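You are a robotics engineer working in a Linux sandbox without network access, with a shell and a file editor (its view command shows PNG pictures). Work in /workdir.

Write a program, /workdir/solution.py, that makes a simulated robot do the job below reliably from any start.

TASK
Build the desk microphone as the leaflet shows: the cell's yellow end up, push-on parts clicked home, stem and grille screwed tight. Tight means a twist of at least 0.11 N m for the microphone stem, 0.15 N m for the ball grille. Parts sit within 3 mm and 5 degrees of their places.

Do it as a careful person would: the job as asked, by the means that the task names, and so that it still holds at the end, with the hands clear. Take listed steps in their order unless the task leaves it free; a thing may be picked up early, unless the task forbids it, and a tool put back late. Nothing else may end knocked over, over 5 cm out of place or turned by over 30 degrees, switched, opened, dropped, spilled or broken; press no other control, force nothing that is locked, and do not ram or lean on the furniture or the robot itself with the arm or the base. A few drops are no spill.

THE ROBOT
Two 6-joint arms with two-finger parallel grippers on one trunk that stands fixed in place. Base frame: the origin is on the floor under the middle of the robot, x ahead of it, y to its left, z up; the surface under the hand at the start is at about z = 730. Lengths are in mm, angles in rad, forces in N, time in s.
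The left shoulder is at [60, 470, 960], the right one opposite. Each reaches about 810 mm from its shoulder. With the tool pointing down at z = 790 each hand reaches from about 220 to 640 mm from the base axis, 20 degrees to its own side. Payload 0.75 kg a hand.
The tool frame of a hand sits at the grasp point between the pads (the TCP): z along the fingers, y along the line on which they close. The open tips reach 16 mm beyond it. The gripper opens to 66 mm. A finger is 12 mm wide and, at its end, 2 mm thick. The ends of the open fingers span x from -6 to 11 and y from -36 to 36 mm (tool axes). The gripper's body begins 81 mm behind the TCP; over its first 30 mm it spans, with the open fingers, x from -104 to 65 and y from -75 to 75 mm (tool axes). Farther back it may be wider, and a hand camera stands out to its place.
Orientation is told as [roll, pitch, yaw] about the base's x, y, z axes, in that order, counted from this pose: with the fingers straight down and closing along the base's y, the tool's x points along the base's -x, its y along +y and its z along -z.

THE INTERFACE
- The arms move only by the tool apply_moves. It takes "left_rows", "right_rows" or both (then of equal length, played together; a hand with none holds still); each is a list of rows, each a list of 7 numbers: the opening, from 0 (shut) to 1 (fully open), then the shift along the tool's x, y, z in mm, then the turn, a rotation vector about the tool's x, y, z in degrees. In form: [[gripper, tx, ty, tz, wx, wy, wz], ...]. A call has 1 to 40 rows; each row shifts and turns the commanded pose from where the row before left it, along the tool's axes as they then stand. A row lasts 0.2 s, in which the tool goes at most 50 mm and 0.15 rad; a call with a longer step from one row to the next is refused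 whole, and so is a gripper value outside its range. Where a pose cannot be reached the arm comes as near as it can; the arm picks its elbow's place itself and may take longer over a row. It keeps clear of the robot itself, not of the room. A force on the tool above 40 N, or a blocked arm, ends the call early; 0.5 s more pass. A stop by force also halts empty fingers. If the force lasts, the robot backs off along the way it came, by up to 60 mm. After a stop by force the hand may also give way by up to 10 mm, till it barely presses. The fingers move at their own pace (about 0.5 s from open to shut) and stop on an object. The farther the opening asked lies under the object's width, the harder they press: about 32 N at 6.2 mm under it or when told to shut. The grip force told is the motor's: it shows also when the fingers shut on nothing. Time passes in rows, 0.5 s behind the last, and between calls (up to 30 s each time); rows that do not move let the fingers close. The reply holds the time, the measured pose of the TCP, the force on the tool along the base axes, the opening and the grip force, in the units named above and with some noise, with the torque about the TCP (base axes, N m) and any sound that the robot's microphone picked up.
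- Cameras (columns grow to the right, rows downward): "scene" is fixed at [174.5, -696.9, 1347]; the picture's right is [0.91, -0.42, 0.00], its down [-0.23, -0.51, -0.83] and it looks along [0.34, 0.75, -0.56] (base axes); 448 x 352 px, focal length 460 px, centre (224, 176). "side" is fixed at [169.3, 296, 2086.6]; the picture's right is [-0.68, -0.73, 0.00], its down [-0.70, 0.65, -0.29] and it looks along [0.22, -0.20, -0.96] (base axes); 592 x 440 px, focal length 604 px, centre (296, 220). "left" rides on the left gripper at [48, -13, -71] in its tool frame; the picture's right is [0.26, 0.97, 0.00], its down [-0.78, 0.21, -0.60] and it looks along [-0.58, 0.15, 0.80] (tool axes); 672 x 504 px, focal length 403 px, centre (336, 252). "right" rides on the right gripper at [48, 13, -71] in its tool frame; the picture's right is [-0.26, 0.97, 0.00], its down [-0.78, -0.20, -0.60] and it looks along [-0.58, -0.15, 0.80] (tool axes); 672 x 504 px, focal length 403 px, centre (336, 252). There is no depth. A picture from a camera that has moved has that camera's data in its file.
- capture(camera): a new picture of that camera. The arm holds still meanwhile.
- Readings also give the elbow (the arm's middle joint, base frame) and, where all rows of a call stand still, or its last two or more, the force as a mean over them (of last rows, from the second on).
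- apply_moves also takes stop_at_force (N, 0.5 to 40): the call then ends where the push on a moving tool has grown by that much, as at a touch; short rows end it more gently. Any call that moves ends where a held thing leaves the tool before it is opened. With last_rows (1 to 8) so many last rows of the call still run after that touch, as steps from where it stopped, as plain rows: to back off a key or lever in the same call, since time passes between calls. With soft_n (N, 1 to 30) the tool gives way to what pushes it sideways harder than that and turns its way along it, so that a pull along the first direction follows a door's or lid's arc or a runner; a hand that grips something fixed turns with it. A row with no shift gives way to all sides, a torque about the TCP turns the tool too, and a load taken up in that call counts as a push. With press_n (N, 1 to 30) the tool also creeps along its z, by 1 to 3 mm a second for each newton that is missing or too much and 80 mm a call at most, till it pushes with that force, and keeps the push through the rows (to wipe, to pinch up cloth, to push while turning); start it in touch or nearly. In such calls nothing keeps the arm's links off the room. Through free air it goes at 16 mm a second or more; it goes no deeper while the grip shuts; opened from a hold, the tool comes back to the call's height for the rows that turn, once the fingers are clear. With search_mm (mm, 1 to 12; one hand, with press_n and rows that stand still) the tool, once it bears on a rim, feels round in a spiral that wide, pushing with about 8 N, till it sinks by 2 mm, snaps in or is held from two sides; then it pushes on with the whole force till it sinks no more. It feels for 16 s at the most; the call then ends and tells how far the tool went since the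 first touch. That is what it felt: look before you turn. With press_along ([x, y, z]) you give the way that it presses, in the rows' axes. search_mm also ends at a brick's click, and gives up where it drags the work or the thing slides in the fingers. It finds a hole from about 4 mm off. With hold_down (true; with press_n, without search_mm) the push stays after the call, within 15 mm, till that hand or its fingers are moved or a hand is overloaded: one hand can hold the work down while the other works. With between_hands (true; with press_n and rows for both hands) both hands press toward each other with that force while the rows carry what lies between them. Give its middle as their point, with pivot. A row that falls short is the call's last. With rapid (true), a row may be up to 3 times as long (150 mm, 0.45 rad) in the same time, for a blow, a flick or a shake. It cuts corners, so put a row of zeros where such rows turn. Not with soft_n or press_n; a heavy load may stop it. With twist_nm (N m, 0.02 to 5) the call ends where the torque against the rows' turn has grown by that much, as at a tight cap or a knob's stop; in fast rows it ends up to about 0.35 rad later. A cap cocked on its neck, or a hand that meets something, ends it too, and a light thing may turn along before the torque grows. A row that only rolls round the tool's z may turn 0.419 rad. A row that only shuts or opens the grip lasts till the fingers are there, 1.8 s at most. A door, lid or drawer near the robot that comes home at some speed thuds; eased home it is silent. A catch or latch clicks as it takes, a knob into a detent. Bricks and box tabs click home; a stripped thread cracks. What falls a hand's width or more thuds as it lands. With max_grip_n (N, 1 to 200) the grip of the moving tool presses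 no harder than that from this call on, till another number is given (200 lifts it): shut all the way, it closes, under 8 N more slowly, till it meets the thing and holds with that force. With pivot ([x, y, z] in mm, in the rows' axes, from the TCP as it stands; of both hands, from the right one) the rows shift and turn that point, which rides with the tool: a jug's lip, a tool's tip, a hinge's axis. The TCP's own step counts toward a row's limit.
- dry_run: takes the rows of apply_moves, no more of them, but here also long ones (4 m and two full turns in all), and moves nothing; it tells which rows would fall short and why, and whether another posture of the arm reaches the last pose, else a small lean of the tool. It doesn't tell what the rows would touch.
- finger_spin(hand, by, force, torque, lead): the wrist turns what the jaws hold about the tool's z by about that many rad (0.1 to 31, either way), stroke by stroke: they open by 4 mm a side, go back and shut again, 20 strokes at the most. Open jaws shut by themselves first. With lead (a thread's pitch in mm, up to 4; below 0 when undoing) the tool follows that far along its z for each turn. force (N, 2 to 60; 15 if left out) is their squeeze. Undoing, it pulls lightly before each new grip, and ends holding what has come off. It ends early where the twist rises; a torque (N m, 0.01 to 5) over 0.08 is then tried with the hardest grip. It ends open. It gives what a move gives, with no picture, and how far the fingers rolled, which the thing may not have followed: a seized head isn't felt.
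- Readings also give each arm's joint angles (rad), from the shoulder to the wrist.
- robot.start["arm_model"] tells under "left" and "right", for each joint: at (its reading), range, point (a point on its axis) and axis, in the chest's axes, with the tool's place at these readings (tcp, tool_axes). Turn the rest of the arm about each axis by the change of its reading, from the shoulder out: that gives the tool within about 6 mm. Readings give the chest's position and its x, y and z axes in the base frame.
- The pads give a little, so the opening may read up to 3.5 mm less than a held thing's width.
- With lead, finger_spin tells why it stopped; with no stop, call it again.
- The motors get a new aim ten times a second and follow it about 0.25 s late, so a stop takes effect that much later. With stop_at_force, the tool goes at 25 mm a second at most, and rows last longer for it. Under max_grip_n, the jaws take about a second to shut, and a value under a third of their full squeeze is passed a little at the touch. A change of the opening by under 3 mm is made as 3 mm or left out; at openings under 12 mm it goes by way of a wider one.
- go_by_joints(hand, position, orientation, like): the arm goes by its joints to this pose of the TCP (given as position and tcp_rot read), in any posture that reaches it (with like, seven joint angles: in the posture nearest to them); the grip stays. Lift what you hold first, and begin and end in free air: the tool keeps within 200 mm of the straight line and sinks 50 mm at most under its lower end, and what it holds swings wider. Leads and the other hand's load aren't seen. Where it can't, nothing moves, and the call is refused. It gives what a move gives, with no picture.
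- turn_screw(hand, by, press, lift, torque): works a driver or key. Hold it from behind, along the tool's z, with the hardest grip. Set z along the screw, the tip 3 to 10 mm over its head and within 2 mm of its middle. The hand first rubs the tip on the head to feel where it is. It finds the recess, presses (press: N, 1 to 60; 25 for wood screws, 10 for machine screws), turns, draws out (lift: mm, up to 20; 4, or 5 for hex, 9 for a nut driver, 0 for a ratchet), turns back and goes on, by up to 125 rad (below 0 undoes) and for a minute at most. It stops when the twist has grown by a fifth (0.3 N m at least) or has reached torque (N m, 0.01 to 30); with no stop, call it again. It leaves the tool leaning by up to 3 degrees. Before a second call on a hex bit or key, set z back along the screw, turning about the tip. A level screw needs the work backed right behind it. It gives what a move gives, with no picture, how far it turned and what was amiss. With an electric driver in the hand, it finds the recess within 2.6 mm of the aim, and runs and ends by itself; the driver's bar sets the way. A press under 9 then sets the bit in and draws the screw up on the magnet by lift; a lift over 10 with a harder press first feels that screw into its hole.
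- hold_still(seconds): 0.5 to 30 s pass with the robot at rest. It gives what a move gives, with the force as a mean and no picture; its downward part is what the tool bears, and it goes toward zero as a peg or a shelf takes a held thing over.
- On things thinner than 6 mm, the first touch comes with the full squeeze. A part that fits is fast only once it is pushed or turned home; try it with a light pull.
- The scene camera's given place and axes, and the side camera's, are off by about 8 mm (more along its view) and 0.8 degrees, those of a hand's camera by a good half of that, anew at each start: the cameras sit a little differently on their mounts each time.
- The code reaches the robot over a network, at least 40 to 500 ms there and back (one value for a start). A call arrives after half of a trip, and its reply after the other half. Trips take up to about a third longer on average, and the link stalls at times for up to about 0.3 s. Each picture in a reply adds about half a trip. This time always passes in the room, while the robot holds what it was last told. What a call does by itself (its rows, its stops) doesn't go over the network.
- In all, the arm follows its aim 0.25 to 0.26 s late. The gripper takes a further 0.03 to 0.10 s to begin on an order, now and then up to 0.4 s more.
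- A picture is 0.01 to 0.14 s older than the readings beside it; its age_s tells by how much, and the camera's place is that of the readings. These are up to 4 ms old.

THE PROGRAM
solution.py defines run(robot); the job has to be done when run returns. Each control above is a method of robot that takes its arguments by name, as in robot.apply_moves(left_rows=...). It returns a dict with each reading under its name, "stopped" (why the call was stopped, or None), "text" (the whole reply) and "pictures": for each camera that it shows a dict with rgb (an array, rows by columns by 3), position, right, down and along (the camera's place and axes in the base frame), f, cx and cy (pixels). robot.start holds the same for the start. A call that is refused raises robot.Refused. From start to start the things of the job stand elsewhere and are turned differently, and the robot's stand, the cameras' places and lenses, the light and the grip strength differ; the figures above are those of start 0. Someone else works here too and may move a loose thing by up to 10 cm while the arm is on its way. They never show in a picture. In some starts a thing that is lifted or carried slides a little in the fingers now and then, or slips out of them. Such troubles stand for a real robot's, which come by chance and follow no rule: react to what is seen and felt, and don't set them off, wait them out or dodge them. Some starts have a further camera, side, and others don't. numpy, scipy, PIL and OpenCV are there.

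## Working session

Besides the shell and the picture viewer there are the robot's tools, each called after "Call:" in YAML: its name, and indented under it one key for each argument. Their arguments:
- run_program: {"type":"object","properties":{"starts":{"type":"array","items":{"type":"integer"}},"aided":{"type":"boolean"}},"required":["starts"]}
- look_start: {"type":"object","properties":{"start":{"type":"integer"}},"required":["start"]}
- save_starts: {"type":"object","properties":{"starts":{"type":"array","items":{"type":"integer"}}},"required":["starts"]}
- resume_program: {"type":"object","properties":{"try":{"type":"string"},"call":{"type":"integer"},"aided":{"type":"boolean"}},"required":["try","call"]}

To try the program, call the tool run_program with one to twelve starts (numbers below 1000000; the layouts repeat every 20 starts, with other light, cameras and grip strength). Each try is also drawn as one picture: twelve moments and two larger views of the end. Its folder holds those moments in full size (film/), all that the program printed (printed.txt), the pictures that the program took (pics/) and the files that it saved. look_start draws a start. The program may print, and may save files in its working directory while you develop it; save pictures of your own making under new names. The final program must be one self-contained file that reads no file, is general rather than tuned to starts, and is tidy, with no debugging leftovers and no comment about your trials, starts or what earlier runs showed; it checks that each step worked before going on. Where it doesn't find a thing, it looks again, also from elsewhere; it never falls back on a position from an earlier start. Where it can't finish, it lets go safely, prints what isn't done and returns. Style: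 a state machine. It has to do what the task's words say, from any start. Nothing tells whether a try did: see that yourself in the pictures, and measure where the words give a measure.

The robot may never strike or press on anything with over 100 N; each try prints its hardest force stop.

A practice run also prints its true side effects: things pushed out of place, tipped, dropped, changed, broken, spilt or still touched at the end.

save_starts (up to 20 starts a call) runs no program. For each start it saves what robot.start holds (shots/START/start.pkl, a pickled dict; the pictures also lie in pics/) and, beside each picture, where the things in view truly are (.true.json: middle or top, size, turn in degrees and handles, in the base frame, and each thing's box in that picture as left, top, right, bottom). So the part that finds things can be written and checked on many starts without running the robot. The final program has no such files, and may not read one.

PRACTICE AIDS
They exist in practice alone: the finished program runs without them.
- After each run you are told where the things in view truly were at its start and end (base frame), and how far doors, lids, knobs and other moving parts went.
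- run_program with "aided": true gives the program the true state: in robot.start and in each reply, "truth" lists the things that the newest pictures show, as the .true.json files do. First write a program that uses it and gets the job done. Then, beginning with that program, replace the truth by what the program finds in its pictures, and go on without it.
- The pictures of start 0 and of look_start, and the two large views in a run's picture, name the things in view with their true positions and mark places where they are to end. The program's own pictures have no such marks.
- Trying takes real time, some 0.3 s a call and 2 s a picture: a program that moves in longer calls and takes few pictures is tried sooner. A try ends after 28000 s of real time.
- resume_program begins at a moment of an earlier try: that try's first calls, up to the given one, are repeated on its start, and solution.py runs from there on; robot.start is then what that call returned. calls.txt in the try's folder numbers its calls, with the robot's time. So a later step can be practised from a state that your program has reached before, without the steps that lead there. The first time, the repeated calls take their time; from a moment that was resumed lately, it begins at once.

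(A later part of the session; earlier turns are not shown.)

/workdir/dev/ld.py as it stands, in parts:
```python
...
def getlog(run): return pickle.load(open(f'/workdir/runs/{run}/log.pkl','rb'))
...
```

```bash
cd /workdir; cat dev/lib3.py dev/wrap.py dev/ld.py; cat dev/x_20.py dev/x_22.py
```

```text
CAMR={'left':mat([-0.5441,-0.4188,1.2639]),'right':mat([-0.4487,-0.5827,1.7593])}
CAMT={'left':np.array([48.0,-12.7,-70.6]),'right':np.array([48.0,12.7,-70.6])}
np.set_printoptions(suppress=True,linewidth=200,precision=2)
Z=np.array([0,0,1.]); STIFF=np.array([43,265,227,10.4,37,10.4])
TR={}
def c(n): return np.array(TR[n]['centre'])
class Log:
    def __init__(s,robot):
        s.r=robot; s.log=[]; s.last=robot.start; s.Refused=robot.Refused; s.add('start',{},robot.start)
    def add(s,n,k,o):
        d={a:b for a,b in o.items() if a!='pictures'}
        d['pictures']={c:{**{a:b for a,b in p.items() if a!='rgb'},'png':cv2.imencode('.png',p['rgb'][:,:,::-1])[1]} for c,p in o.get('pictures',{}).items()}
        s.log.append(dict(name=n,args=k,out=d))
        if o.get('truth'): TR.update(things(o))
    def __getattr__(s,n):
        f=getattr(s.r,n)
        def g(**k):
            o=f(**k); s.add(n,k,o)
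            if 'left_position' in o: s.last=o
            return o
        return g
    def note(s,**k): s.log[-1].update(k)
    def save(s): pickle.dump(s.log,open('log.pkl','wb'))
class Arm:
    def __init__(s,robot,side,x):
        s.r=robot; s.side=side; s.g=min(1,s.w/66); s.x=x; s.qc=s.q; s.bias=np.zeros(6); s.tip=np.array([0,0,15.75])
    @property
    def w(s): return s.r.last[s.side+'_width']
    @property
    def q(s):
        o=s.r.last; q=q6(o,s.side); p=np.array(o[s.side+'_position']); R=rpy2R(o[s.side+'_tcp_rot'])
        for i in range(2):
            P,G=fk(s.side,q); W=np.r_[[1/0.05]*3,[1/0.0006]*3]
            A=np.vstack([jac(s.side,q)*W[:,None],np.eye(6)/0.001]); b=np.r_[np.r_[p-P,rv(R@G.T)]*W,(q6(o,s.side)-q)/0.001]
            q=q+np.linalg.lstsq(A,b,rcond=None)[0]
        return q
    def true(s,q):
        x=s.x; P,R=fk(s.side,q+x[:6]); S=shoulder(s.side); T=mat(np.r_[x[15:17],0])
        return S+T@(P-S)+x[12:15]*100,T@R
    @property
    def pose(s): return s.true(s.q)
    @property
    def at(s): P,R=s.pose; return P+R@s.tip
    def joints(s,t,R,like=None):
        x=s.x; S=shoulder(s.side); T=mat(np.r_[x[15:17],0])
        q=ik(s.side,S+T.T@(np.array(t)-R@s.tip-x[12:15]*100-S),T.T@R,like)
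        return None if q is None else q-x[:6]
    def send(s,qs,g=None,**k):
        if g is not None: s.g=g
        rows=[]
        for q in qs:
            assert ok(q,0),('unreachable',q)
            p0,R0_=fk(s.side,s.qc); p1,R1=fk(s.side,q)
            rows.append([float(v) for v in np.r_[s.g,R0_.T@(p1-p0),np.degrees(rv(R0_.T@R1))]]); s.qc=q
        for i in range(0,len(rows),40):
            o=s.r.apply_moves(**{s.side+'_rows':rows[i:i+40]},**k); s.r.note(side=s.side,qc=s.qc,g=s.g)
        return o
    def drive(s,q,dq=0):
        P,G,pts,ax=fk(s.side,q,True); S,_,E,W=pts[:4]; hand=W+G[:,2]*75
        g2=9.81e-3*ax[1]@np.cross(0.8*0.65*(E-S)+1.1*((E+W)/2-S)+1.1*(hand-S),-Z); g3=9.81e-3*ax[2]@np.cross(1.1*(W-E)/2+1.1*(hand-E),-Z)
        play=np.array([5,4+g2,6.5,2.5,2,4.3])*1e-3
        return q-np.array([0,2.1*g2,2.3*g3,0,0,0])*1e-3+play*np.clip(dq/0.003,-1,1)+s.bias
    def jump(s,t,R,q=None,tag='jump'):
        if q is None: q=s.joints(t,R)
        s.t=np.array(t,float); s.R=R; s.bias=np.zeros(6); q=s.drive(q,(q-s.q)/5)
        for n in range(2,200):
            qs=np.linspace(s.qc,q,n); F=[fk(s.side,a) for a in qs]
            if all(np.linalg.norm(a[0]-b[0])<35 and np.linalg.norm(rv(a[1].T@b[1]))<0.12 for a,b in zip(F,F[1:])): break
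        o=s.send(list(qs[1:])); s.say(tag,o); return o
    def sync(s):
        q=s.q; P,G=fk(s.side,q); s.bias=np.zeros(6); s.t=s.at; s.R=s.pose[1]
        try: s.r.go_by_joints(hand=s.side,position=P.tolist(),orientation=R2rpy(G).tolist(),like=np.insert(q,2,0).tolist())
        except s.r.Refused as e: print('sync refused',e)
        s.qc=q; s.r.note(side=s.side,qc=s.qc,g=s.g)
    def go(s,t,R=None,g=None,step=30,wait=0,tag=None,force=None,**k):
        if R is None: R=s.R
        p0,R0_=s.t,s.R; s.t=np.array(t,float); s.R=R
        w=rv(R0_.T@R); d=s.t-p0
        n=max(1,int(np.ceil(max(np.linalg.norm(d)/step,np.linalg.norm(w)/0.1))))
        qs=np.array([s.joints(p0+d*i/n,R0_@mat(w*i/n),s.qc) for i in range(n+1)])
        cmd=[s.drive(b,b-a) for a,b in zip(qs,qs[1:])]
        if force is not None: cmd[-1]=s.drive(qs[-1],qs[-1]-s.joints(s.t+Z*3,R,s.qc))-s.J()[2]*1e-3*force/STIFF
        o=s.send(cmd+[cmd[-1]]*wait,g,**k)
        if tag: s.say(tag,o)
        return o
    def J(s):
        P,R,pts,ax=fk(s.side,s.q+s.x[:6],True); T=P+R@s.tip
        return np.array([np.cross(a,T-p) for a,p in zip(ax,pts)]).T
    def steer(s,t,gain=0.7):
        e=(t-s.at)[:2]; s.bias[3:5]+=gain*np.linalg.solve(s.J()[:2,3:5],e); return np.linalg.norm(e)
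    def lower(s,t,tol=0.7,tag='lower'):
        for i in range(30):
            h=s.at[2]-t[2]; step=np.clip(h*0.45,min(2.5,max(h,0)),max(7,h-25))
            if h<0.5: step=0
            o=s.go(V(t[0],t[1],s.t[2]-step),step=15); e=np.linalg.norm((t-s.at)[:2])
            if s.at[2]-t[2]<0.5 and (e<tol or i>16): break
            s.steer(t)
        s.say(tag+str(i),o); return o
    def insert(s,t,depth,fmax=5,step=2,df=2,steer=0.4):
        f=0; o=None
        for i in range(60):
            z=s.at[2]; lead=s.t[2]-z if i==0 else lead
            if z<t[2]-depth+0.3: break
            o=s.go(V(t[0],t[1],z+lead-step),force=f,tag=f'f{f}'); moved=z-s.at[2]
            s.steer(t,steer)
            if o.get('heard') or o['stopped']: break
            if moved>0.6*step: f=max(0,f-2*df)
            elif f>=fmax: break
            else: f+=df
        return o
    def say(s,tag,o):
        P,R=s.pose; extra={k:v for k,v in o.items() if not k.startswith(('left','right','chest')) and k not in ('text','clock','truth','pictures') and v is not None}
        print(len(s.r.log)-1,s.side[0],tag,'at',s.at.round(1),'err',(s.at-s.t).round(1),np.degrees(rv(R@s.R.T)).round(1),'F',o[s.side+'_ft_force'],'Tz',o[s.side+'_wrist_torque'][2],'w',o[s.side+'_width'],extra or '')
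    def cap(s,cam=None,tag=''):
        o=s.r.capture(camera=cam or s.side); p=o['pictures'][cam or s.side]
        if cam is None:
            c=s.side; Rr=np.array([p['right'],p['down'],p['along']]).T@CAMR[c].T; q=ik(c,p['position']-Rr@CAMT[c],Rr,like=s.q)
            P,R=s.true(q); s.r.note(side=c,tag=tag,P=P,R=R,Pc=P+R@(CAMT[c]+s.x[6:9]*100),Rc=R@mat(s.x[9:12])@CAMR[c])
        return o
    def grip(s,g,tag='grip',**k):
        o=s.send([s.qc],g=g,**k); s.say(tag,o); return o
    def relax(s):
        s.t=s.at; s.R=s.pose[1]; s.bias=np.zeros(6); s.send(list(np.linspace(s.qc,s.drive(s.q),4)[1:]))
    def resync(s):
        s.qc=s.q; s.bias=np.zeros(6); s.t=s.at
def things(o): 
    t=o['truth']; t=t['things'] if isinstance(t,dict) else t
    return {a['name'].split()[-1]:a for a in t}
def setup(robot,s):
    r=Log(robot); fits=pickle.load(open('/workdir/dev/fits.pkl','rb'))
    return r,Arm(r,'left',fits[s,'left']),Arm(r,'right',fits[s,'right'])
def resume(robot,s,run,call):
    log=pickle.load(open(f'/workdir/runs/{run}/log.pkl','rb'))[:call+1]
    if 'left_position' not in robot.start: robot.start.update({k:v for k,v in [e['out'] for e in log if 'left_position' in e['out']][-1].items() if k!='pictures'})
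    r,L,R=setup(robot,s); r.log=log
    for e in log:
        if e['out'].get('truth'): TR.update(things(e['out']))
    for A in (L,R):
        es=[e for e in log if e.get('side')==A.side and 'qc' in e]
        if es: A.qc=es[-1]['qc']; A.g=es[-1]['g']
        A.t=A.at; A.R=A.pose[1]
    return r,L,R
def natyaw(A,p): d=np.array(p)-shoulder(A.side); return np.degrees(np.arctan2(d[1],d[0]))
def tr(r,names,cam='side'):
    r.capture(camera=cam); T=TR; print('   ',{n:(T[n]['centre'],T[n]['yaw'],T[n]['tilt']) for n in names.split() if n in T}); return T
def V(*a): return np.array(a,float)
def park(A): A.tip=V(0,0,0); t=V(250,-400*sgn(A.side),1000); A.jump(t,D(0,0,natyaw(A,t)))
def pick(A,p,zt,w,x=3,zb=740,R=None):
    A.tip=V(x,0,15.75); p=V(p[0],p[1],zt); R=D(0,0,natyaw(A,p)) if R is None else R
    A.jump(p+Z*100,R); A.grip(min(1,(w+18)/66)); A.go(p+Z*45); A.cap()
    A.lower(p); A.grip(0); A.cap()
    P,Rm=A.pose; A.tip=Rm.T@(V(p[0],p[1],zb)-P); A.tip[1]=0; print('tip',A.tip); A.t=A.at
    A.go(A.at+Z*70); A.cap()
def hover(A,t,R=None,h=60):
    R=D(0,0,natyaw(A,t)) if R is None else R
    A.jump(t+Z*h,R); A.lower(t+Z*2); A.cap()
def push(A,t,hs):
    for h in hs:
        o=A.go(t+Z*h,tag=f'h{h}')
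        if o['stopped'] or o.get('heard'): break
    return o
def leave(A,w,h=70):
    A.relax(); A.grip(min(1,(w+14)/66)); A.go(A.at+Z*h,step=12)
def roll(A,to,dz=0,step=0.3,**k):
    q0=A.qc.copy(); n=max(1,int(np.ceil(abs(to-q0[5])/step))); q1=q0.copy()
    if dz:
        P,G=fk(A.side,q0); q1=ik(A.side,P+G[:,2]*dz,G,like=q0)
    q1[5]=to; rows=[]; o=None
    d=np.degrees((to-q0[5])/n)*sgn(A.side)
    o=A.r.apply_moves(**{A.side+'_rows':[[A.g,0,0,dz/n,0,0,d]]*n},**k); A.qc=q1
    if o['stopped']: A.qc=A.q
    A.r.note(side=A.side,qc=A.qc,g=A.g)
    return o
def rsay(A,o,tag):
    print(len(A.r.log)-1,tag,'at',A.at.round(1),'q6',round(A.q[5],3),'lag',round((A.q[5]-A.qc[5])*1e3),'Tz',o[A.side+'_wrist_torque'][2],'F',o[A.side+'_ft_force'],A.w,o.get('heard') or '',(o['stopped'] or '')[:40])
def lift(A,c0,yaw,rad,length,h,phi=25):
    a=Rz(np.radians(yaw))@V(1,0,0); g=V(c0[0],c0[1],740+rad)+a*(h-length/2)
    Rg=D(0,phi,yaw); A.tip=V(2,0,8)
    print('grasp q',A.joints(g,Rg))
    A.jump(g+Z*100,Rg); A.grip((2*rad+20)/66); A.go(g+Z*50); A.cap(); A.lower(g,1); A.grip(0); A.cap()
    P,Rm=A.pose; A.tip=Rm.T@(g-a*h-P); A.tip[1]=0; A.t=A.at; A.go(A.at+Z*120); A.cap()
    return a,Rm
def stand(A,a,Rm,rad,spot):
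    Rs=mat(np.cross(a,Z)*np.pi/2)@Rm; best=[]
    for y in range(0,360,10):
        Rr=Rz(np.radians(y))@Rs
        q=A.joints(spot,Rr,like=np.array([0,0,0,0,1,0]))
        if ok(q,0.2) and abs(q[4])>0.45 and q[2]>0.6: best.append((abs(q[3])+0.2*abs(q[5]),y,q))
    _,y,q=min(best); Rr=Rz(np.radians(y))@Rs; print(y,q)
    A.jump(spot+Z*90,Rr,A.joints(spot+Z*90,Rr,q)); A.cap(); A.go(spot+Z*8); [A.go(A.t-Z*2,tag='set') for i in range(5)]; A.cap()
    A.relax(); A.grip((2*rad+20)/66); A.cap(); A.go(A.at+Z*90,step=10); A.cap()


import pickle, time
np.set_printoptions(suppress=True,linewidth=220,precision=2)
TR={}
def things(o):
    t=o['truth']; t=t['things'] if isinstance(t,dict) else t
    return {a['name'].split()[-1]:a for a in t}
class Log:
    def __init__(s,robot):
        s.r=robot; s.log=[]; s.start=robot.start; s.Refused=robot.Refused; s.add('start',{},robot.start)
    def add(s,n,k,o):
        d={a:b for a,b in o.items() if a!='pictures'}
        d['pictures']={c:{**{a:b for a,b in p.items() if a!='rgb'},'png':cv2.imencode('.png',p['rgb'][:,:,::-1])[1]} for c,p in o.get('pictures',{}).items() if c in ('left','right')}
        s.log.append(dict(name=n,args=k,out=d))
        if o.get('truth'): TR.update(things(o))
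    def __getattr__(s,n):
        f=getattr(s.r,n)
        def g(**k):
            o=f(**k); s.add(n,k,o)
            return o
        return g
    def save(s): pickle.dump(s.log,open('log.pkl','wb'))
import sys,glob,pickle,os,time
for f in sorted(glob.glob('/workdir/src/*.py')): exec(compile(open(f).read(),f,'exec'))
np.set_printoptions(suppress=True,linewidth=220,precision=2)
def things(o):
    t=o['truth']; t=t['things'] if isinstance(t,dict) else t
    return {a['name'].split()[-1]:a for a in t}
def getlog(run): return pickle.load(open(f'/workdir/runs/{run}/log.pkl','rb'))
class Fake: pass
def armat(o,side):
    l=Fake(); l.readings=o; return Arm(l,side)
def tile(ims,cols,out='/workdir/v/a.png'):
    h=max(i.shape[0] for i in ims); w=max(i.shape[1] for i in ims)
    ims=[cv2.copyMakeBorder(i,0,h-i.shape[0],0,w-i.shape[1],0) for i in ims]
    while len(ims)%cols: ims.append(ims[0]*0)
    cv2.imwrite(out,np.vstack([np.hstack(ims[r:r+cols]) for r in range(0,len(ims),cols)]))
def getviews(log,chains=None):
    out=[]; TR={}
    for i,e in enumerate(log):
        if 'left_position' in e['out']: last=e['out']
        if e['out'].get('truth'): TR={**TR,**things(e['out'])}
        if e['name']=='capture':
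            for c,p in e['out']['pictures'].items():
                p=dict(p); p['rgb']=cv2.imdecode(p['png'],1)[:,:,::-1]
                A=armat(last,c); A.link.call=lambda *a,**k:{'pictures':{c:p}}
                if chains: A.chain=chains[c]
                v=A.look(); v.i=i; v.truth=TR; v.seen=things(e['out']) if e['out'].get('truth') else {}; out.append(v)
    return out
def static_truth(s):
    import json
    T={}
    for f in glob.glob(f'/workdir/shots/{s%20}/pics/*.true.json'):
        for t in json.load(open(f))['things']: T[t['name'].split()[-1]]=t
    return T
class View:
    def __init__(s,*a): pass
CAL=[(380,320,1060,-25,-50,-15),(280,270,880,-25,-30,-20),(400,80,880,-5,-35,-55),(400,60,1040,-35,5,-25),(360,220,960,40,0,-75),(270,220,870,20,-30,-45),(270,180,980,15,-50,-55),(400,50,1040,-10,-50,20)]
SUR=[(310,60,1030,0,20,0),(350,230,1060,0,20,-80),(320,180,1050,0,20,-20),(320,390,1040,0,20,-10),(300,500,1030,0,20,-20)]
def run(robot):
    r=Log(robot)
    try:
        link=Link(r); arms=[Arm(link,s) for s in ('left','right')]
        def go(A,v):
            m=-A.chain.sign; A.sweep([A.joints(vec(v[0],m*v[1],v[2]),tool_axes(m*v[3],v[4],m*v[5]))])
        for A in arms: A.synchronise(); go(A,(250,420,1020,0,0,-15))
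        for A in arms:
            for v in CAL+SUR:
                go(A,v); A.look(); e=(A.q-A.joints(*A.goal))*1e3
                if abs(e).max()>9: print(A.side,v,e.round())
            go(A,(250,420,1020,0,0,-15))
    finally: r.save()
def run(robot):
    r=Log(robot); f=open('dbg.txt','w')
    try:
        link=Link(r); A=Arm(link,'left'); B=Arm(link,'right')
        def go(A,v):
            m=-A.chain.sign; A.sweep([A.joints(vec(v[0],m*v[1],v[2]),tool_axes(m*v[3],v[4],m*v[5]))])
        B.synchronise(); go(B,(250,420,1020,0,0,-15)); A.synchronise(); go(A,(330,20,900,0,0,-60)); link.call('hold_still',seconds=1)
        def seq(name,dq,n,rows=1):
            print(name,file=f); s=[]
            for k in range(n):
                A.send([A.aim+dq/1e3]*rows); s.append((A.q-A.aim)*1e3)
            for j,row in enumerate(np.array(s).T): print('  j',j+1,' '.join(f'{x:5.1f}' for x in row),file=f)
        seq('zero',vec(0,0,0,0,0,0),14)
        seq('j5 +1',vec(0,0,0,0,1,0),20)
        seq('j5 -3',vec(0,0,0,0,-3,0),14)
        seq('j4 +2',vec(0,0,0,2,0,0),20)
        J=A.read.jacobian(A.q,np.zeros(3)); dz=np.linalg.solve(J,vec(0,0,-1,0,0,0))*1e3; print(dz,file=f)
        seq('z -1',dz,24)
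        seq('z -1 x3',dz,20,3)
        seq('zero',vec(0,0,0,0,0,0),10)
    finally: r.save(); f.close()
```

View /workdir/start0/pics/000_scene.png

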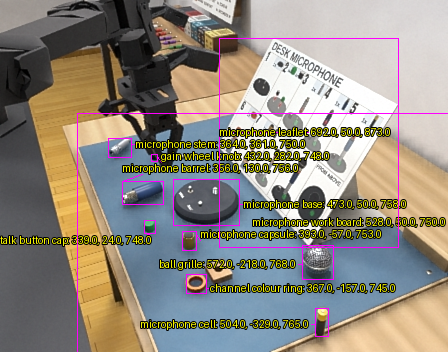

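```bash
cd /workdir; cat dev/lay.py; python dev/lay.py 2>&1 | head -60; cat dev/ov.py dev/mont.py dev/old.py
```

```text
import sys; sys.path.insert(0,'/workdir/dev')
from leaf import *
for s in range(20):
    T=truth(s); b=np.array(T['base']['centre'])
    print(s,'base',b[:2].round(), ' '.join(f"{n}({T[n]['centre'][0]:.0f},{T[n]['centre'][1]:.0f}"+(f",y{T[n]['yaw']:.0f}" if n in('stem','barrel') else '')+")" for n in 'cap knob stem barrel cell ring capsule grille'.split() if n in T))
print(list(T))
0 base [473.  50.] cap(339,24) knob(432,282) stem(364,361,y39) barrel(356,130,y9) cell(504,-329) ring(367,-157) capsule(393,-57) grille(572,-218)
1 base [ 423. -100.] cap(378,150) knob(424,266) stem(535,208,y-117) barrel(303,257,y-4) cell(501,-209) ring(339,-434) capsule(293,-88) grille(315,-235)
2 base [423. -50.] cap(409,322) knob(525,195) stem(305,279,y-114) barrel(400,250,y-81) cell(324,-19) ring(319,-293) capsule(464,-160) grille(543,-322)
3 base [473. -50.] cap(364,-74) knob(487,57) stem(353,307,y-121) barrel(442,128,y8) cell(360,-150) ring(468,-262) capsule(510,-390) grille(556,-270)
4 base [ 423. -100.] cap(457,225) knob(451,276) stem(420,82,y119) barrel(321,233,y45) cell(467,22) ring(387,-350) capsule(291,-384) grille(431,-449)
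5 base [423.   0.] cap(350,-128) knob(401,316) stem(352,328,y140) barrel(321,139,y-126) cell(315,-240) ring(496,-143) capsule(416,-125) grille(466,-317)
6 base [473. 100.] cap(564,356) knob(457,441) stem(441,348,y-59) barrel(517,257,y-11) cell(458,-102) ring(382,-187) capsule(554,-118) grille(531,-271)
7 base [373. 100.] cap(380,450) knob(414,202) stem(318,461,y-161) barrel(278,253,y-166) cell(273,-244) ring(443,-199) capsule(282,-139) grille(297,-23)
8 base [423. 100.] cap(316,81) knob(374,242) stem(302,349,y125) barrel(469,441,y-153) cell(422,-274) ring(307,-46) capsule(486,-269) grille(505,-196)
9 base [473. -50.] cap(414,215) knob(549,72) stem(486,113,y-166) barrel(374,290,y49) cell(374,-396) ring(428,-196) capsule(488,50) grille(554,-313)
10 base [423. 100.] cap(388,398) knob(508,201) stem(525,347,y126) barrel(427,472,y171) cell(291,-49) ring(514,-197) capsule(392,-59) grille(351,-242)
11 base [423.   0.] cap(298,245) knob(333,108) stem(379,137,y169) barrel(412,305,y50) cell(466,-96) ring(497,-271) capsule(518,-322) grille(306,-217)
12 base [523.   0.] cap(436,127) knob(418,-5) stem(560,368,y-7) barrel(521,152,y-161) cell(485,-333) ring(562,-311) capsule(390,-319) grille(552,-191)
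13 base [423. -50.] cap(292,54) knob(449,193) stem(415,326,y-127) barrel(514,198,y2) cell(349,-148) ring(360,-306) capsule(290,-332) grille(421,-216)
14 base [423. -50.] cap(490,109) knob(453,54) stem(399,149,y-162) barrel(438,312,y52) cell(391,-169) ring(325,-312) capsule(486,-399) grille(537,-313)
15 base [423. 100.] cap(469,198) knob(363,224) stem(411,252,y177) barrel(521,384,y38) cell(391,-63) ring(496,-256) capsule(385,-216) grille(310,47)
16 base [423.   0.] cap(320,369) knob(340,234) stem(419,370,y62) barrel(398,209,y-138) cell(412,-210) ring(307,-265) capsule(348,-131) grille(417,-125)
17 base [ 423. -100.] cap(317,-81) knob(526,166) stem(447,238,y39) barrel(413,169,y-43) cell(335,12) ring(501,-388) capsule(299,-39) grille(375,-224)
18 base [373. 100.] cap(419,227) knob(344,238) stem(464,298,y-66) barrel(296,318,y-127) cell(361,-104) ring(483,-188) capsule(346,-68) grille(373,-174)
19 base [423. -50.] cap(450,184) knob(375,342) stem(508,216,y91) barrel(430,262,y39) cell(351,60) ring(422,-234) capsule(405,-404) grille(505,-243)
['cell', 'ring', 'knob', 'cap', 'stem', 'barrel', 'grille', 'capsule', 'base', 'board', 'leaflet']
from old import *
def tpose(t,name):
    c=np.array(t['centre'],float); h=dict(capsule=26.6,cell=50).get(name,SHAPES[name].height)
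    if name=='base': return Pose(at_height(c,740),rot_z(np.radians(t['yaw']+90)))
    if t['tilt']>60: R=rot_z(np.radians(t['yaw']))@rot_y(np.pi/2)
    else: R=np.eye(3)
    return Pose(c-R[:,2]*h/2,R)
def overlay(v,things,others=(),size=220,out=440,rot=True,centre=None):
    c=v.project(things[0].middle if centre is None else centre); k=out/size
    M=np.array([[k,0,out/2-k*c[0]],[0,k,out/2-k*c[1]]])
    im=cv2.warpAffine(v.rgb[:,:,::-1],M,(out,out),flags=cv2.INTER_CUBIC); im=(255*(im/255.)**0.7).astype(np.uint8)
    for p in v.project(edges_in_sight(things,v,others)[0]):
        q=M@np.r_[p,1]; cv2.circle(im,tuple((q*16).round().astype(int).tolist()),14,(0,0,255),-1,cv2.LINE_AA,4)
    return np.ascontiguousarray(im[::-1,::-1]) if rot else im
def label(im,t): cv2.putText(im,t,(3,14),0,0.5,(0,255,255)); return im
import sys,cv2,numpy as np,os
# usage: mont.py out cols scale rot files...
out,cols,sc,rot=sys.argv[1],int(sys.argv[2]),float(sys.argv[3]),int(sys.argv[4])
ims=[]
for f in sys.argv[5:]:
    crop=None
    if ':' in f: f,c=f.split(':'); crop=list(map(int,c.split(',')))
    i=cv2.imread(f)
    if crop: i=i[crop[1]:crop[3],crop[0]:crop[2]]
    if rot: i=i[::-1,::-1].copy()
    i=cv2.resize(i,None,fx=sc,fy=sc,interpolation=cv2.INTER_CUBIC if sc>1 else cv2.INTER_AREA)
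    cv2.putText(i,os.path.basename(f)[:-4],(3,14),0,0.5,(0,255,255),1)
    ims.append(i)
h=max(i.shape[0] for i in ims); w=max(i.shape[1] for i in ims)
ims=[cv2.copyMakeBorder(i,0,h-i.shape[0],0,w-i.shape[1],0) for i in ims]
while len(ims)%cols: ims.append(ims[0]*0)
cv2.imwrite(out,np.vstack([np.hstack(ims[r:r+cols]) for r in range(0,len(ims),cols)]))
# views with true camera poses from the early aided runs
from ld import *
G11={}
def oldviews(run):
    log=getlog(run); out=[]; TR={}
    for i,e in enumerate(log):
        if 'left_position' in e['out']: last=e['out']
        if e['out'].get('truth'): TR={**TR,**things(e['out'])}
        if e['name']=='capture' and 'Pc' in e:
            c=e['side']; p=dict(e['out']['pictures'][c]); p['rgb']=cv2.imdecode(p['png'],1)[:,:,::-1]
            ch=Fake(); ch.side=c; ch.eye=lambda q,e=e:Pose(e['Pc'],e['Rc']); ch.tool=lambda q,e=e:Pose(e['P'],e['R'])
            v=View(p,ch,None,last[c+'_width'],G11.get(c)); v.i=i; v.truth=TR; v.seen=things(e['out']); out.append(v)
    return out

_v=oldviews('004_start11'); G11.update({k:white_balance([v for v in _v if v.side==k]) for k in ('left','right')})
def survey24(s):
    cal=pickle.load(open('/workdir/dev/cal24.pkl','rb')); ch={k:Chain(k,e) for k,e in cal[s][0].items()}
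    vs=getviews(getlog(f'024_start{s}'),ch)
    for k in ch:
        g=white_balance([v for v in vs if v.side==k])
        for v in vs:
            if v.side==k: v.gain=g
    return vs,cal[s][1]
```

```bash
cd /workdir; for i in 4 5 9 13 14 15 16 17; do echo "#### x_$i"; cat dev/x_$i.py; done; ls runs
```

```text
#### x_4
def run(robot):
    r,L,R=setup(robot,11)
    try: main(r,L,R)
    finally: r.save()
def descend(A,t,Rr,tip,hs,mode,gain):
    bias=np.zeros(6); off=np.zeros(3); errs=[]
    for i,h in enumerate(hs):
        q=A.joints(t+[0,0,h]+off-Rr@tip,Rr)+bias
        if i==0: A.send(list(np.linspace(A.qc,q,5)[1:]))
        else: A.send([q])
        P,Rm=A.pose; e=t+[0,0,h]-(P+Rm@tip); errs.append(e)
        if mode=='cart': off[:2]+=gain*e[:2]
        else:
            _,_,pts,ax=fk(A.side,A.q+A.x[:6],True); P0,R1=fk(A.side,A.q+A.x[:6]); T=P0+R1@tip
            js=[3,4] if mode=='wrist' else [0,4]
            J=np.array([np.cross(ax[j],T-pts[j])[:2] for j in js]).T
            bias[js]+=gain*np.linalg.solve(J,e[:2])
    A.aim=A.true(A.qc)
    return np.array(errs),np.degrees(rv(Rm@Rr.T))
def main(r,L,R):
    R.go([300,-330,1020],D()); rng=np.random.default_rng(0); tip=np.array([0,0,60.])
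    L.say=lambda *a:0
    for mode,gain in (('cart',0.5),('cart',0.9),('wrist',0.5),('wrist',0.9),('j1',0.7)):
        E=[];W=[]
        for k in range(10):
            t=np.array([rng.uniform(300,380),rng.uniform(50,250),rng.uniform(790,860)]); yaw=natyaw(L,t); Rr=D(0,0,yaw)
            L.go(t+[0,0,60+50],Rr)
            e,w=descend(L,t,Rr,tip,[20,17,14,11,8,6,4,2,0,-2],mode,gain); E.append(e@Rz(np.radians(yaw))); W.append(w)
        E=np.array(E); print(mode,gain,'\n rad',np.sqrt((E[:,:,0]**2).mean(0)),'\n tan',np.sqrt((E[:,:,1]**2).mean(0)),'\n z',E[:,:,2].mean(0),E[:,-1,2].std(),'mean0',E[:,0].mean(0),'rot',np.sqrt((np.array(W)**2).mean(0)))
#### x_5
def run(robot):
    r,L,R=setup(robot,11)
    try: main(r,L,R)
    finally: r.save()
def stand(A,c0,yaw,rad,length,h,spot,phi=25):
    a=Rz(np.radians(yaw))@V(1,0,0); g=V(c0[0],c0[1],740+rad)+a*(h-length/2)
    Rg=D(0,phi,yaw); A.tip=V(2,0,8)
    print('grasp q',A.joints(g,Rg))
    A.jump(g+Z*100,Rg); A.grip((2*rad+20)/66); A.go(g+Z*50); A.cap(); A.down(g,[30,24,18,12,8,4,2,0]); A.grip(0); A.cap()
    P,Rm=A.pose; A.tip=Rm.T@(g-a*h-P); A.tip[1]=0; A.t=A.at; A.go(A.at+Z*120); A.cap()
    Rs=mat(np.cross(a,Z)*np.pi/2)@Rm; best=[]
    for y in range(0,360,10):
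        Rr=Rz(np.radians(y))@Rs
        q=A.joints(spot,Rr,like=np.array([0,0,0,0,1,0]))
        if ok(q,0.2) and abs(q[4])>0.45 and q[2]>0.6: best.append((abs(q[3])+0.2*abs(q[5]),y,q))
    _,y,q=min(best); Rr=Rz(np.radians(y))@Rs; print(y,q)
    A.jump(spot+Z*90,Rr,A.joints(spot+Z*90,Rr,q)); A.cap(); A.down(spot,[24,18,12,8,5,3]); push(A,spot,[1,-1,-3]); A.cap()
    A.relax(); A.grip((2*rad+20)/66); A.cap(); A.go(A.at+Z*90,step=10); A.cap()
def main(r,L,R):
    T=TR
    park(R)
    st=c('base')*[1,1,0]+[22,0,767]; Rr=D(0,-12,natyaw(L,st)); L.tip=V(3,0,15.75)
    L.jump(st+Z*70,Rr); L.grip(0.45); L.down(st,[30,24,18,12,8,4,2,0]); L.grip(0)
    goal=V(325,-10,767)
    for i in range(8):
        e=goal-L.at; e[2]=0
        if e[0]>-4: break
        L.go(L.t+e*min(1,30/np.linalg.norm(e))+Z*(767-L.at[2])*0.5,step=6,tag='drag')
    leave(L,10); L.cap(); park(L); T.update(tr(r,'base stem barrel cap knob'))
    b=c('base')*[1,1,0]; Rb=Rz(np.radians(T['base']['yaw']+90))
    for n,post,top in (('cap',[-24,-28,0],772),('knob',[-24,28,0],775.3)):
        pick(L,c(n),744,22); t=b+Rb@post+Z*top
        hover(L,t); push(L,t,[0,-3,-6,-9,-12,-15,-18,-21,-25,-29,-33]); L.cap(); leave(L,22)
    park(L); T.update(tr(r,'base stem barrel cap knob'))
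    stand(L,c('stem'),169,10.5,72,50,V(290,130,740)); park(L); T.update(tr(r,'base stem barrel'))
    stand(L,c('barrel'),230,15.5,87,50,V(290,240,740)); park(L); T.update(tr(r,'base stem barrel'))
#### x_9
def run(robot):
    r,L,R=resume(robot,11,'013_start11',170)
    try: main(r,L,R)
    finally: r.save()
def main(r,L,R):
    A=L; A.tip=V(0,0,60.9); s=sgn(A.side)
    tight=False
    for k in range(6):
        while A.qc[5]*s<2.7 and not tight:
            to=min(A.qc[5]*s+1.5,2.8); o=roll(A,to*s,dz=(to-A.qc[5]*s)/6.28*1.5,step=0.2,twist_nm=0.08); rsay(A,o,'turn')
            tight=bool(o['stopped'])
        tr(r,'stem base','left')
        if tight: break
        A.grip(0.55); o=roll(A,-2.8*s,step=0.4); rsay(A,o,'back'); A.grip(0)
    for k in range(30):
        o=roll(A,A.qc[5]+s*0.02*(1+k//10)); rsay(A,o,'t')
        if k%10==9: tr(r,'stem base','left')
#### x_13
def run(robot):
    r,L,R=resume(robot,11,'018_start11',294)
    try: main(r,L,R)
    finally: r.save()
def main(r,L,R):
    park(R); A=R; t=V(323.5,-13.8,911); ln=lambda p,l=20:D(0,-l,natyaw(A,p))
    L.tip=V(0,0,0); p=V(330,90,930); L.jump(p,D(0,-55,-100))
    p=c('cell'); pick(A,p,766,14,x=3,R=ln(p)); A.go(A.at+Z*130)
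    hover(A,t,ln(t),h=35); L.cap(); A.insert(t,20,fmax=6); A.cap(); leave(A,14); L.cap(); tr(r,'cell barrel','right')
    p=c('ring'); pick(A,p,744,35,x=3,R=ln(p)); A.go(A.at+Z*130)
    hover(A,t,ln(t),h=35); A.insert(t,29,fmax=6); A.cap(); L.cap(); leave(A,35); tr(r,'cell barrel ring','right')
    p=c('capsule'); pick(A,p,744,24,x=3,R=ln(p)); A.go(A.at+Z*130)
    hover(A,t,ln(t),h=35); A.insert(t,12,fmax=30,df=3); A.cap(); L.cap(); leave(A,24); tr(r,'cell barrel ring capsule','right'); L.cap()
#### x_14
def run(robot):
    r,L,R=resume(robot,11,'019_start11',461)
    try: main(r,L,R)
    finally: r.save()
def main(r,L,R):
    A=R; p=c('capsule'); t=V(p[0],p[1],p[2]+13.5); ln=lambda p,l=20:D(0,-l,natyaw(A,p))
    print(t)
    A.tip=V(5,0,15.75); A.grip(0); A.jump(t+Z*30,ln(t,10)); A.lower(t+Z*2); L.cap()
    A.insert(t,8,fmax=32,df=3); L.cap(); A.relax(); A.go(A.at+Z*60,step=12); tr(r,'cell barrel ring capsule','left')
    p=c('grille'); pick(A,p,765,49,x=0); A.go(A.at+Z*130)
    p=c('capsule'); t=V(p[0],p[1],p[2]+13.5)
    hover(A,t,h=35); L.cap(); A.insert(t,38,fmax=8); A.cap(); tr(r,'cell barrel ring capsule grille','left')
#### x_15
def run(robot):
    r,L,R=resume(robot,11,'020_start11',544)
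    try: main(r,L,R)
    finally: r.save()
def main(r,L,R):
    A=R; A.tip=V(0,0,41.1); s=sgn(A.side)
    A.go(A.at+Z*0.9,force=2,tag='ease')
    tight=False
    for k in range(6):
        while A.qc[5]*s<2.7 and not tight:
            to=min(A.qc[5]*s+1.5,2.8); o=roll(A,to*s,dz=(to-A.qc[5]*s)/6.28*1.5,step=0.2,twist_nm=0.1); rsay(A,o,'turn')
            tight=bool(o['stopped'])
        tr(r,'grille barrel stem base ring','left')
        if tight: break
        A.grip(1); o=roll(A,-2.8*s,step=0.4); rsay(A,o,'back'); A.grip(0)
    for k in range(24):
        o=roll(A,A.qc[5]+s*0.01*(1+k//8)); rsay(A,o,'t')
        if k%8==7: tr(r,'grille barrel stem base ring','left')
#### x_16
def run(robot):
    r,L,R=resume(robot,11,'021_start11',618)
    try: main(r,L,R)
    finally: r.save()
def main(r,L,R):
    A=R; A.tip=V(0,0,41.1); s=sgn(A.side)
    A.grip(1); tr(r,'grille barrel stem base ring capsule','left')
    p=V(324,-14,856); L.tip=V(2,0,2); Rh=D(0,-82,-105)
    print(L.joints(p,Rh),L.joints(p-Rh[:,2]*60,Rh))
    L.grip(1); L.jump(p-Rh[:,2]*70,Rh); L.cap()
    for d in (45,30,18,8,0,0):
        o=L.go(p-Rh[:,2]*d,tag='in'); e=p-Rh[:,2]*d-L.at
        L.bias[0]+=0.7*(e@L.J()[:,0])/(L.J()[:,0]@L.J()[:,0])
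    L.cap(); L.grip(0); L.cap(); tr(r,'grille barrel stem base ring capsule','left')
    A.grip(0)
    for k in range(40):
        o=roll(A,A.qc[5]+s*0.01*(1+k//20)); rsay(A,o,'t')
        if k%5==4: tr(r,'grille barrel stem base','left')
        if o.get('heard'): break
#### x_17
def run(robot):
    r,L,R=resume(robot,11,'022_start11',682)
    try: main(r,L,R)
    finally: r.save()
def main(r,L,R):
    A=R; A.tip=V(0,0,41.1); s=sgn(A.side); A.t=A.at; N='grille barrel stem ring capsule cell'
    A.grip(1); tr(r,N,'left'); L.grip(1); tr(r,N,'left')
    L.tip=V(2,0,2); L.t=L.at; L.go(L.at-L.R[:,2]*80,step=12); A.go(A.at+Z*60,step=12); tr(r,N,'left'); L.cap()
    p=c('grille'); t=V(p[0],p[1],p[2]+28)
    A.tip=V(3,0,15.75); A.t=A.at; A.grip(0); A.jump(t+Z*30,D(0,0,natyaw(A,t))); A.lower(t+Z*2)
    A.insert(t,8,fmax=21,df=3); tr(r,N,'left'); A.relax(); A.go(A.at+Z*60,step=12); tr(r,N,'left'); L.cap()
002_start0
003_start0
003_start11
003_start5
004_start11
005_start11
006_start11
007_start11
008_start11
009_start11
010_start11
011_start11
012_start11
013_start11
014_start11
015_start11
016_start11
017_start0
017_start11
017_start26
017_start5
018_start11
019_start11
020_start11
021_start11
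022_start11
023_start11
024_start0
024_start1
024_start2
024_start3
024_start4
024_start5
024_start6
024_start7
024_start8
024_start9
025_start1
025_start7
026_start1
```

```bash
cd /workdir; cat > dev/t.py <<'EOF'
from ld import *
log=getlog('023_start11')
prev={}
for i,e in enumerate(log):
    o=e['out']
    if 'left_position' in o:
        for s in ('left','right'):
            q=np.delete(o[s+'_joint angles'],2)
            if s in prev and (np.sign(q[4])!=np.sign(prev[s][4]) or abs(q-prev[s])[:5].max()>0.7): print(i,e['name'],s,prev[s],q,o[s+'_position'])
            prev[s]=q
EOF
cd dev; python t.py
```

```text
1 go_by_joints right [0.89 0.2  1.34 0.   1.62 0.88] [ 0.35 -0.49  2.25  0.02  1.41  0.01] [248.1, -398.8, 997.7]
2 go_by_joints left [1.04 0.21 1.24 0.   1.71 1.04] [ 0.9   0.93  0.83 -0.06  1.24  0.  ] [440.6, 4.7, 840.1]
23 go_by_joints left [ 1.11  0.68  1.29 -0.14  1.    0.28] [ 0.39 -0.48  2.24 -0.07  1.41  0.01] [253.0, 405.2, 996.9]
41 go_by_joints left [ 0.78  0.22  2.15 -0.06  0.8  -0.01] [ 1.17  0.98  0.73 -0.06  1.49 -0.01] [292.4, -49.8, 839.2]
61 go_by_joints left [ 1.17  0.98  0.72 -0.06  1.48 -0.01] [ 0.94  0.53  1.55 -0.06  1.12 -0.01] [334.7, 109.1, 844.6]
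100 go_by_joints left [ 1.16  0.72  1.22 -0.06  1.23 -0.01] [ 0.38 -0.47  2.24 -0.06  1.41  0.01] [253.1, 405.3, 997.3]
102 go_by_joints left [ 0.38 -0.47  2.24 -0.06  1.41  0.01] [ 0.98  0.34  1.93 -0.58  0.67 -1.98] [360.2, 141.0, 851.4]
118 apply_moves left [ 0.98  0.3   1.9  -0.54  0.71 -2.04] [ 0.88  0.3   2.33  0.15 -0.61 -0.12] [374.1, 119.4, 879.7]
135 apply_moves left [ 0.87  0.32  2.33  0.15 -0.62 -0.1 ] [ 0.39 -0.49  2.26 -0.06  1.4   0.01] [248.3, 405.3, 992.6]
137 apply_moves left [ 0.39 -0.49  2.26 -0.06  1.4   0.01] [ 0.82  0.5   1.41 -0.06  1.27  0.  ] [390.9, 132.9, 896.6]
204 apply_moves left [ 1.09  0.79  0.84 -0.07  1.54 -2.2 ] [ 0.39 -0.49  2.22 -0.06  1.42  0.  ] [254.9, 404.4, 1004.8]
206 apply_moves left [ 0.39 -0.49  2.23 -0.06  1.42  0.  ] [ 0.7   0.34  1.88 -0.59  1.01 -1.27] [423.0, 288.5, 867.5]
222 apply_moves left [ 0.7   0.32  1.83 -0.55  1.08 -1.32] [ 0.84  0.28  2.39  0.15 -0.62 -0.13] [375.4, 142.2, 874.7]
239 apply_moves left [ 0.84  0.27  2.39  0.13 -0.65 -0.1 ] [ 0.38 -0.48  2.24 -0.06  1.41  0.  ] [253.2, 404.8, 999.0]
241 apply_moves left [ 0.38 -0.48  2.24 -0.06  1.41  0.  ] [ 0.78  0.47  1.52 -0.06  1.17  1.21] [392.7, 153.9, 876.7]
267 apply_moves left [ 0.78  0.53  1.54 -0.06  1.1   1.21] [ 1.09  0.81  0.81 -0.06  1.55  1.21] [324.7, -15.4, 911.1]
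294 apply_moves left [ 1.08  0.8   0.76 -0.06  1.61  1.2 ] [ 0.39 -0.48  2.24 -0.06  1.41  0.01] [253.1, 404.7, 998.7]
296 apply_moves left [ 0.39 -0.49  2.24 -0.06  1.41  0.01] [ 0.65  0.28  1.97  1.21  0.9  -1.98] [318.6, 88.0, 925.2]
297 apply_moves right [ 0.34 -0.5   2.25  0.02  1.41  0.  ] [ 0.73  0.54  1.44  0.02  0.83 -0.01] [463.3, -100.4, 881.3]
404 apply_moves right [ 1.03  0.35  1.41  0.04  1.04 -0.01] [ 0.29  0.37  1.81  0.03  0.62 -0.01] [516.4, -329.1, 858.5]
422 apply_moves right [ 0.3   0.23  1.66  0.05  0.92 -0.01] [ 1.04  0.35  1.44  0.03  1.   -0.01] [320.5, -21.2, 964.9]
485 apply_moves right [ 1.03  0.47  1.08  0.02  1.42 -0.01] [ 0.79  0.15  2.01  0.02  0.99 -0.01] [305.1, -216.2, 882.8]
501 apply_moves right [ 0.79  0.    1.84  0.02  1.31 -0.01] [1.04 0.63 0.79 0.02 1.72 0.  ] [321.4, -18.7, 1010.8]
```

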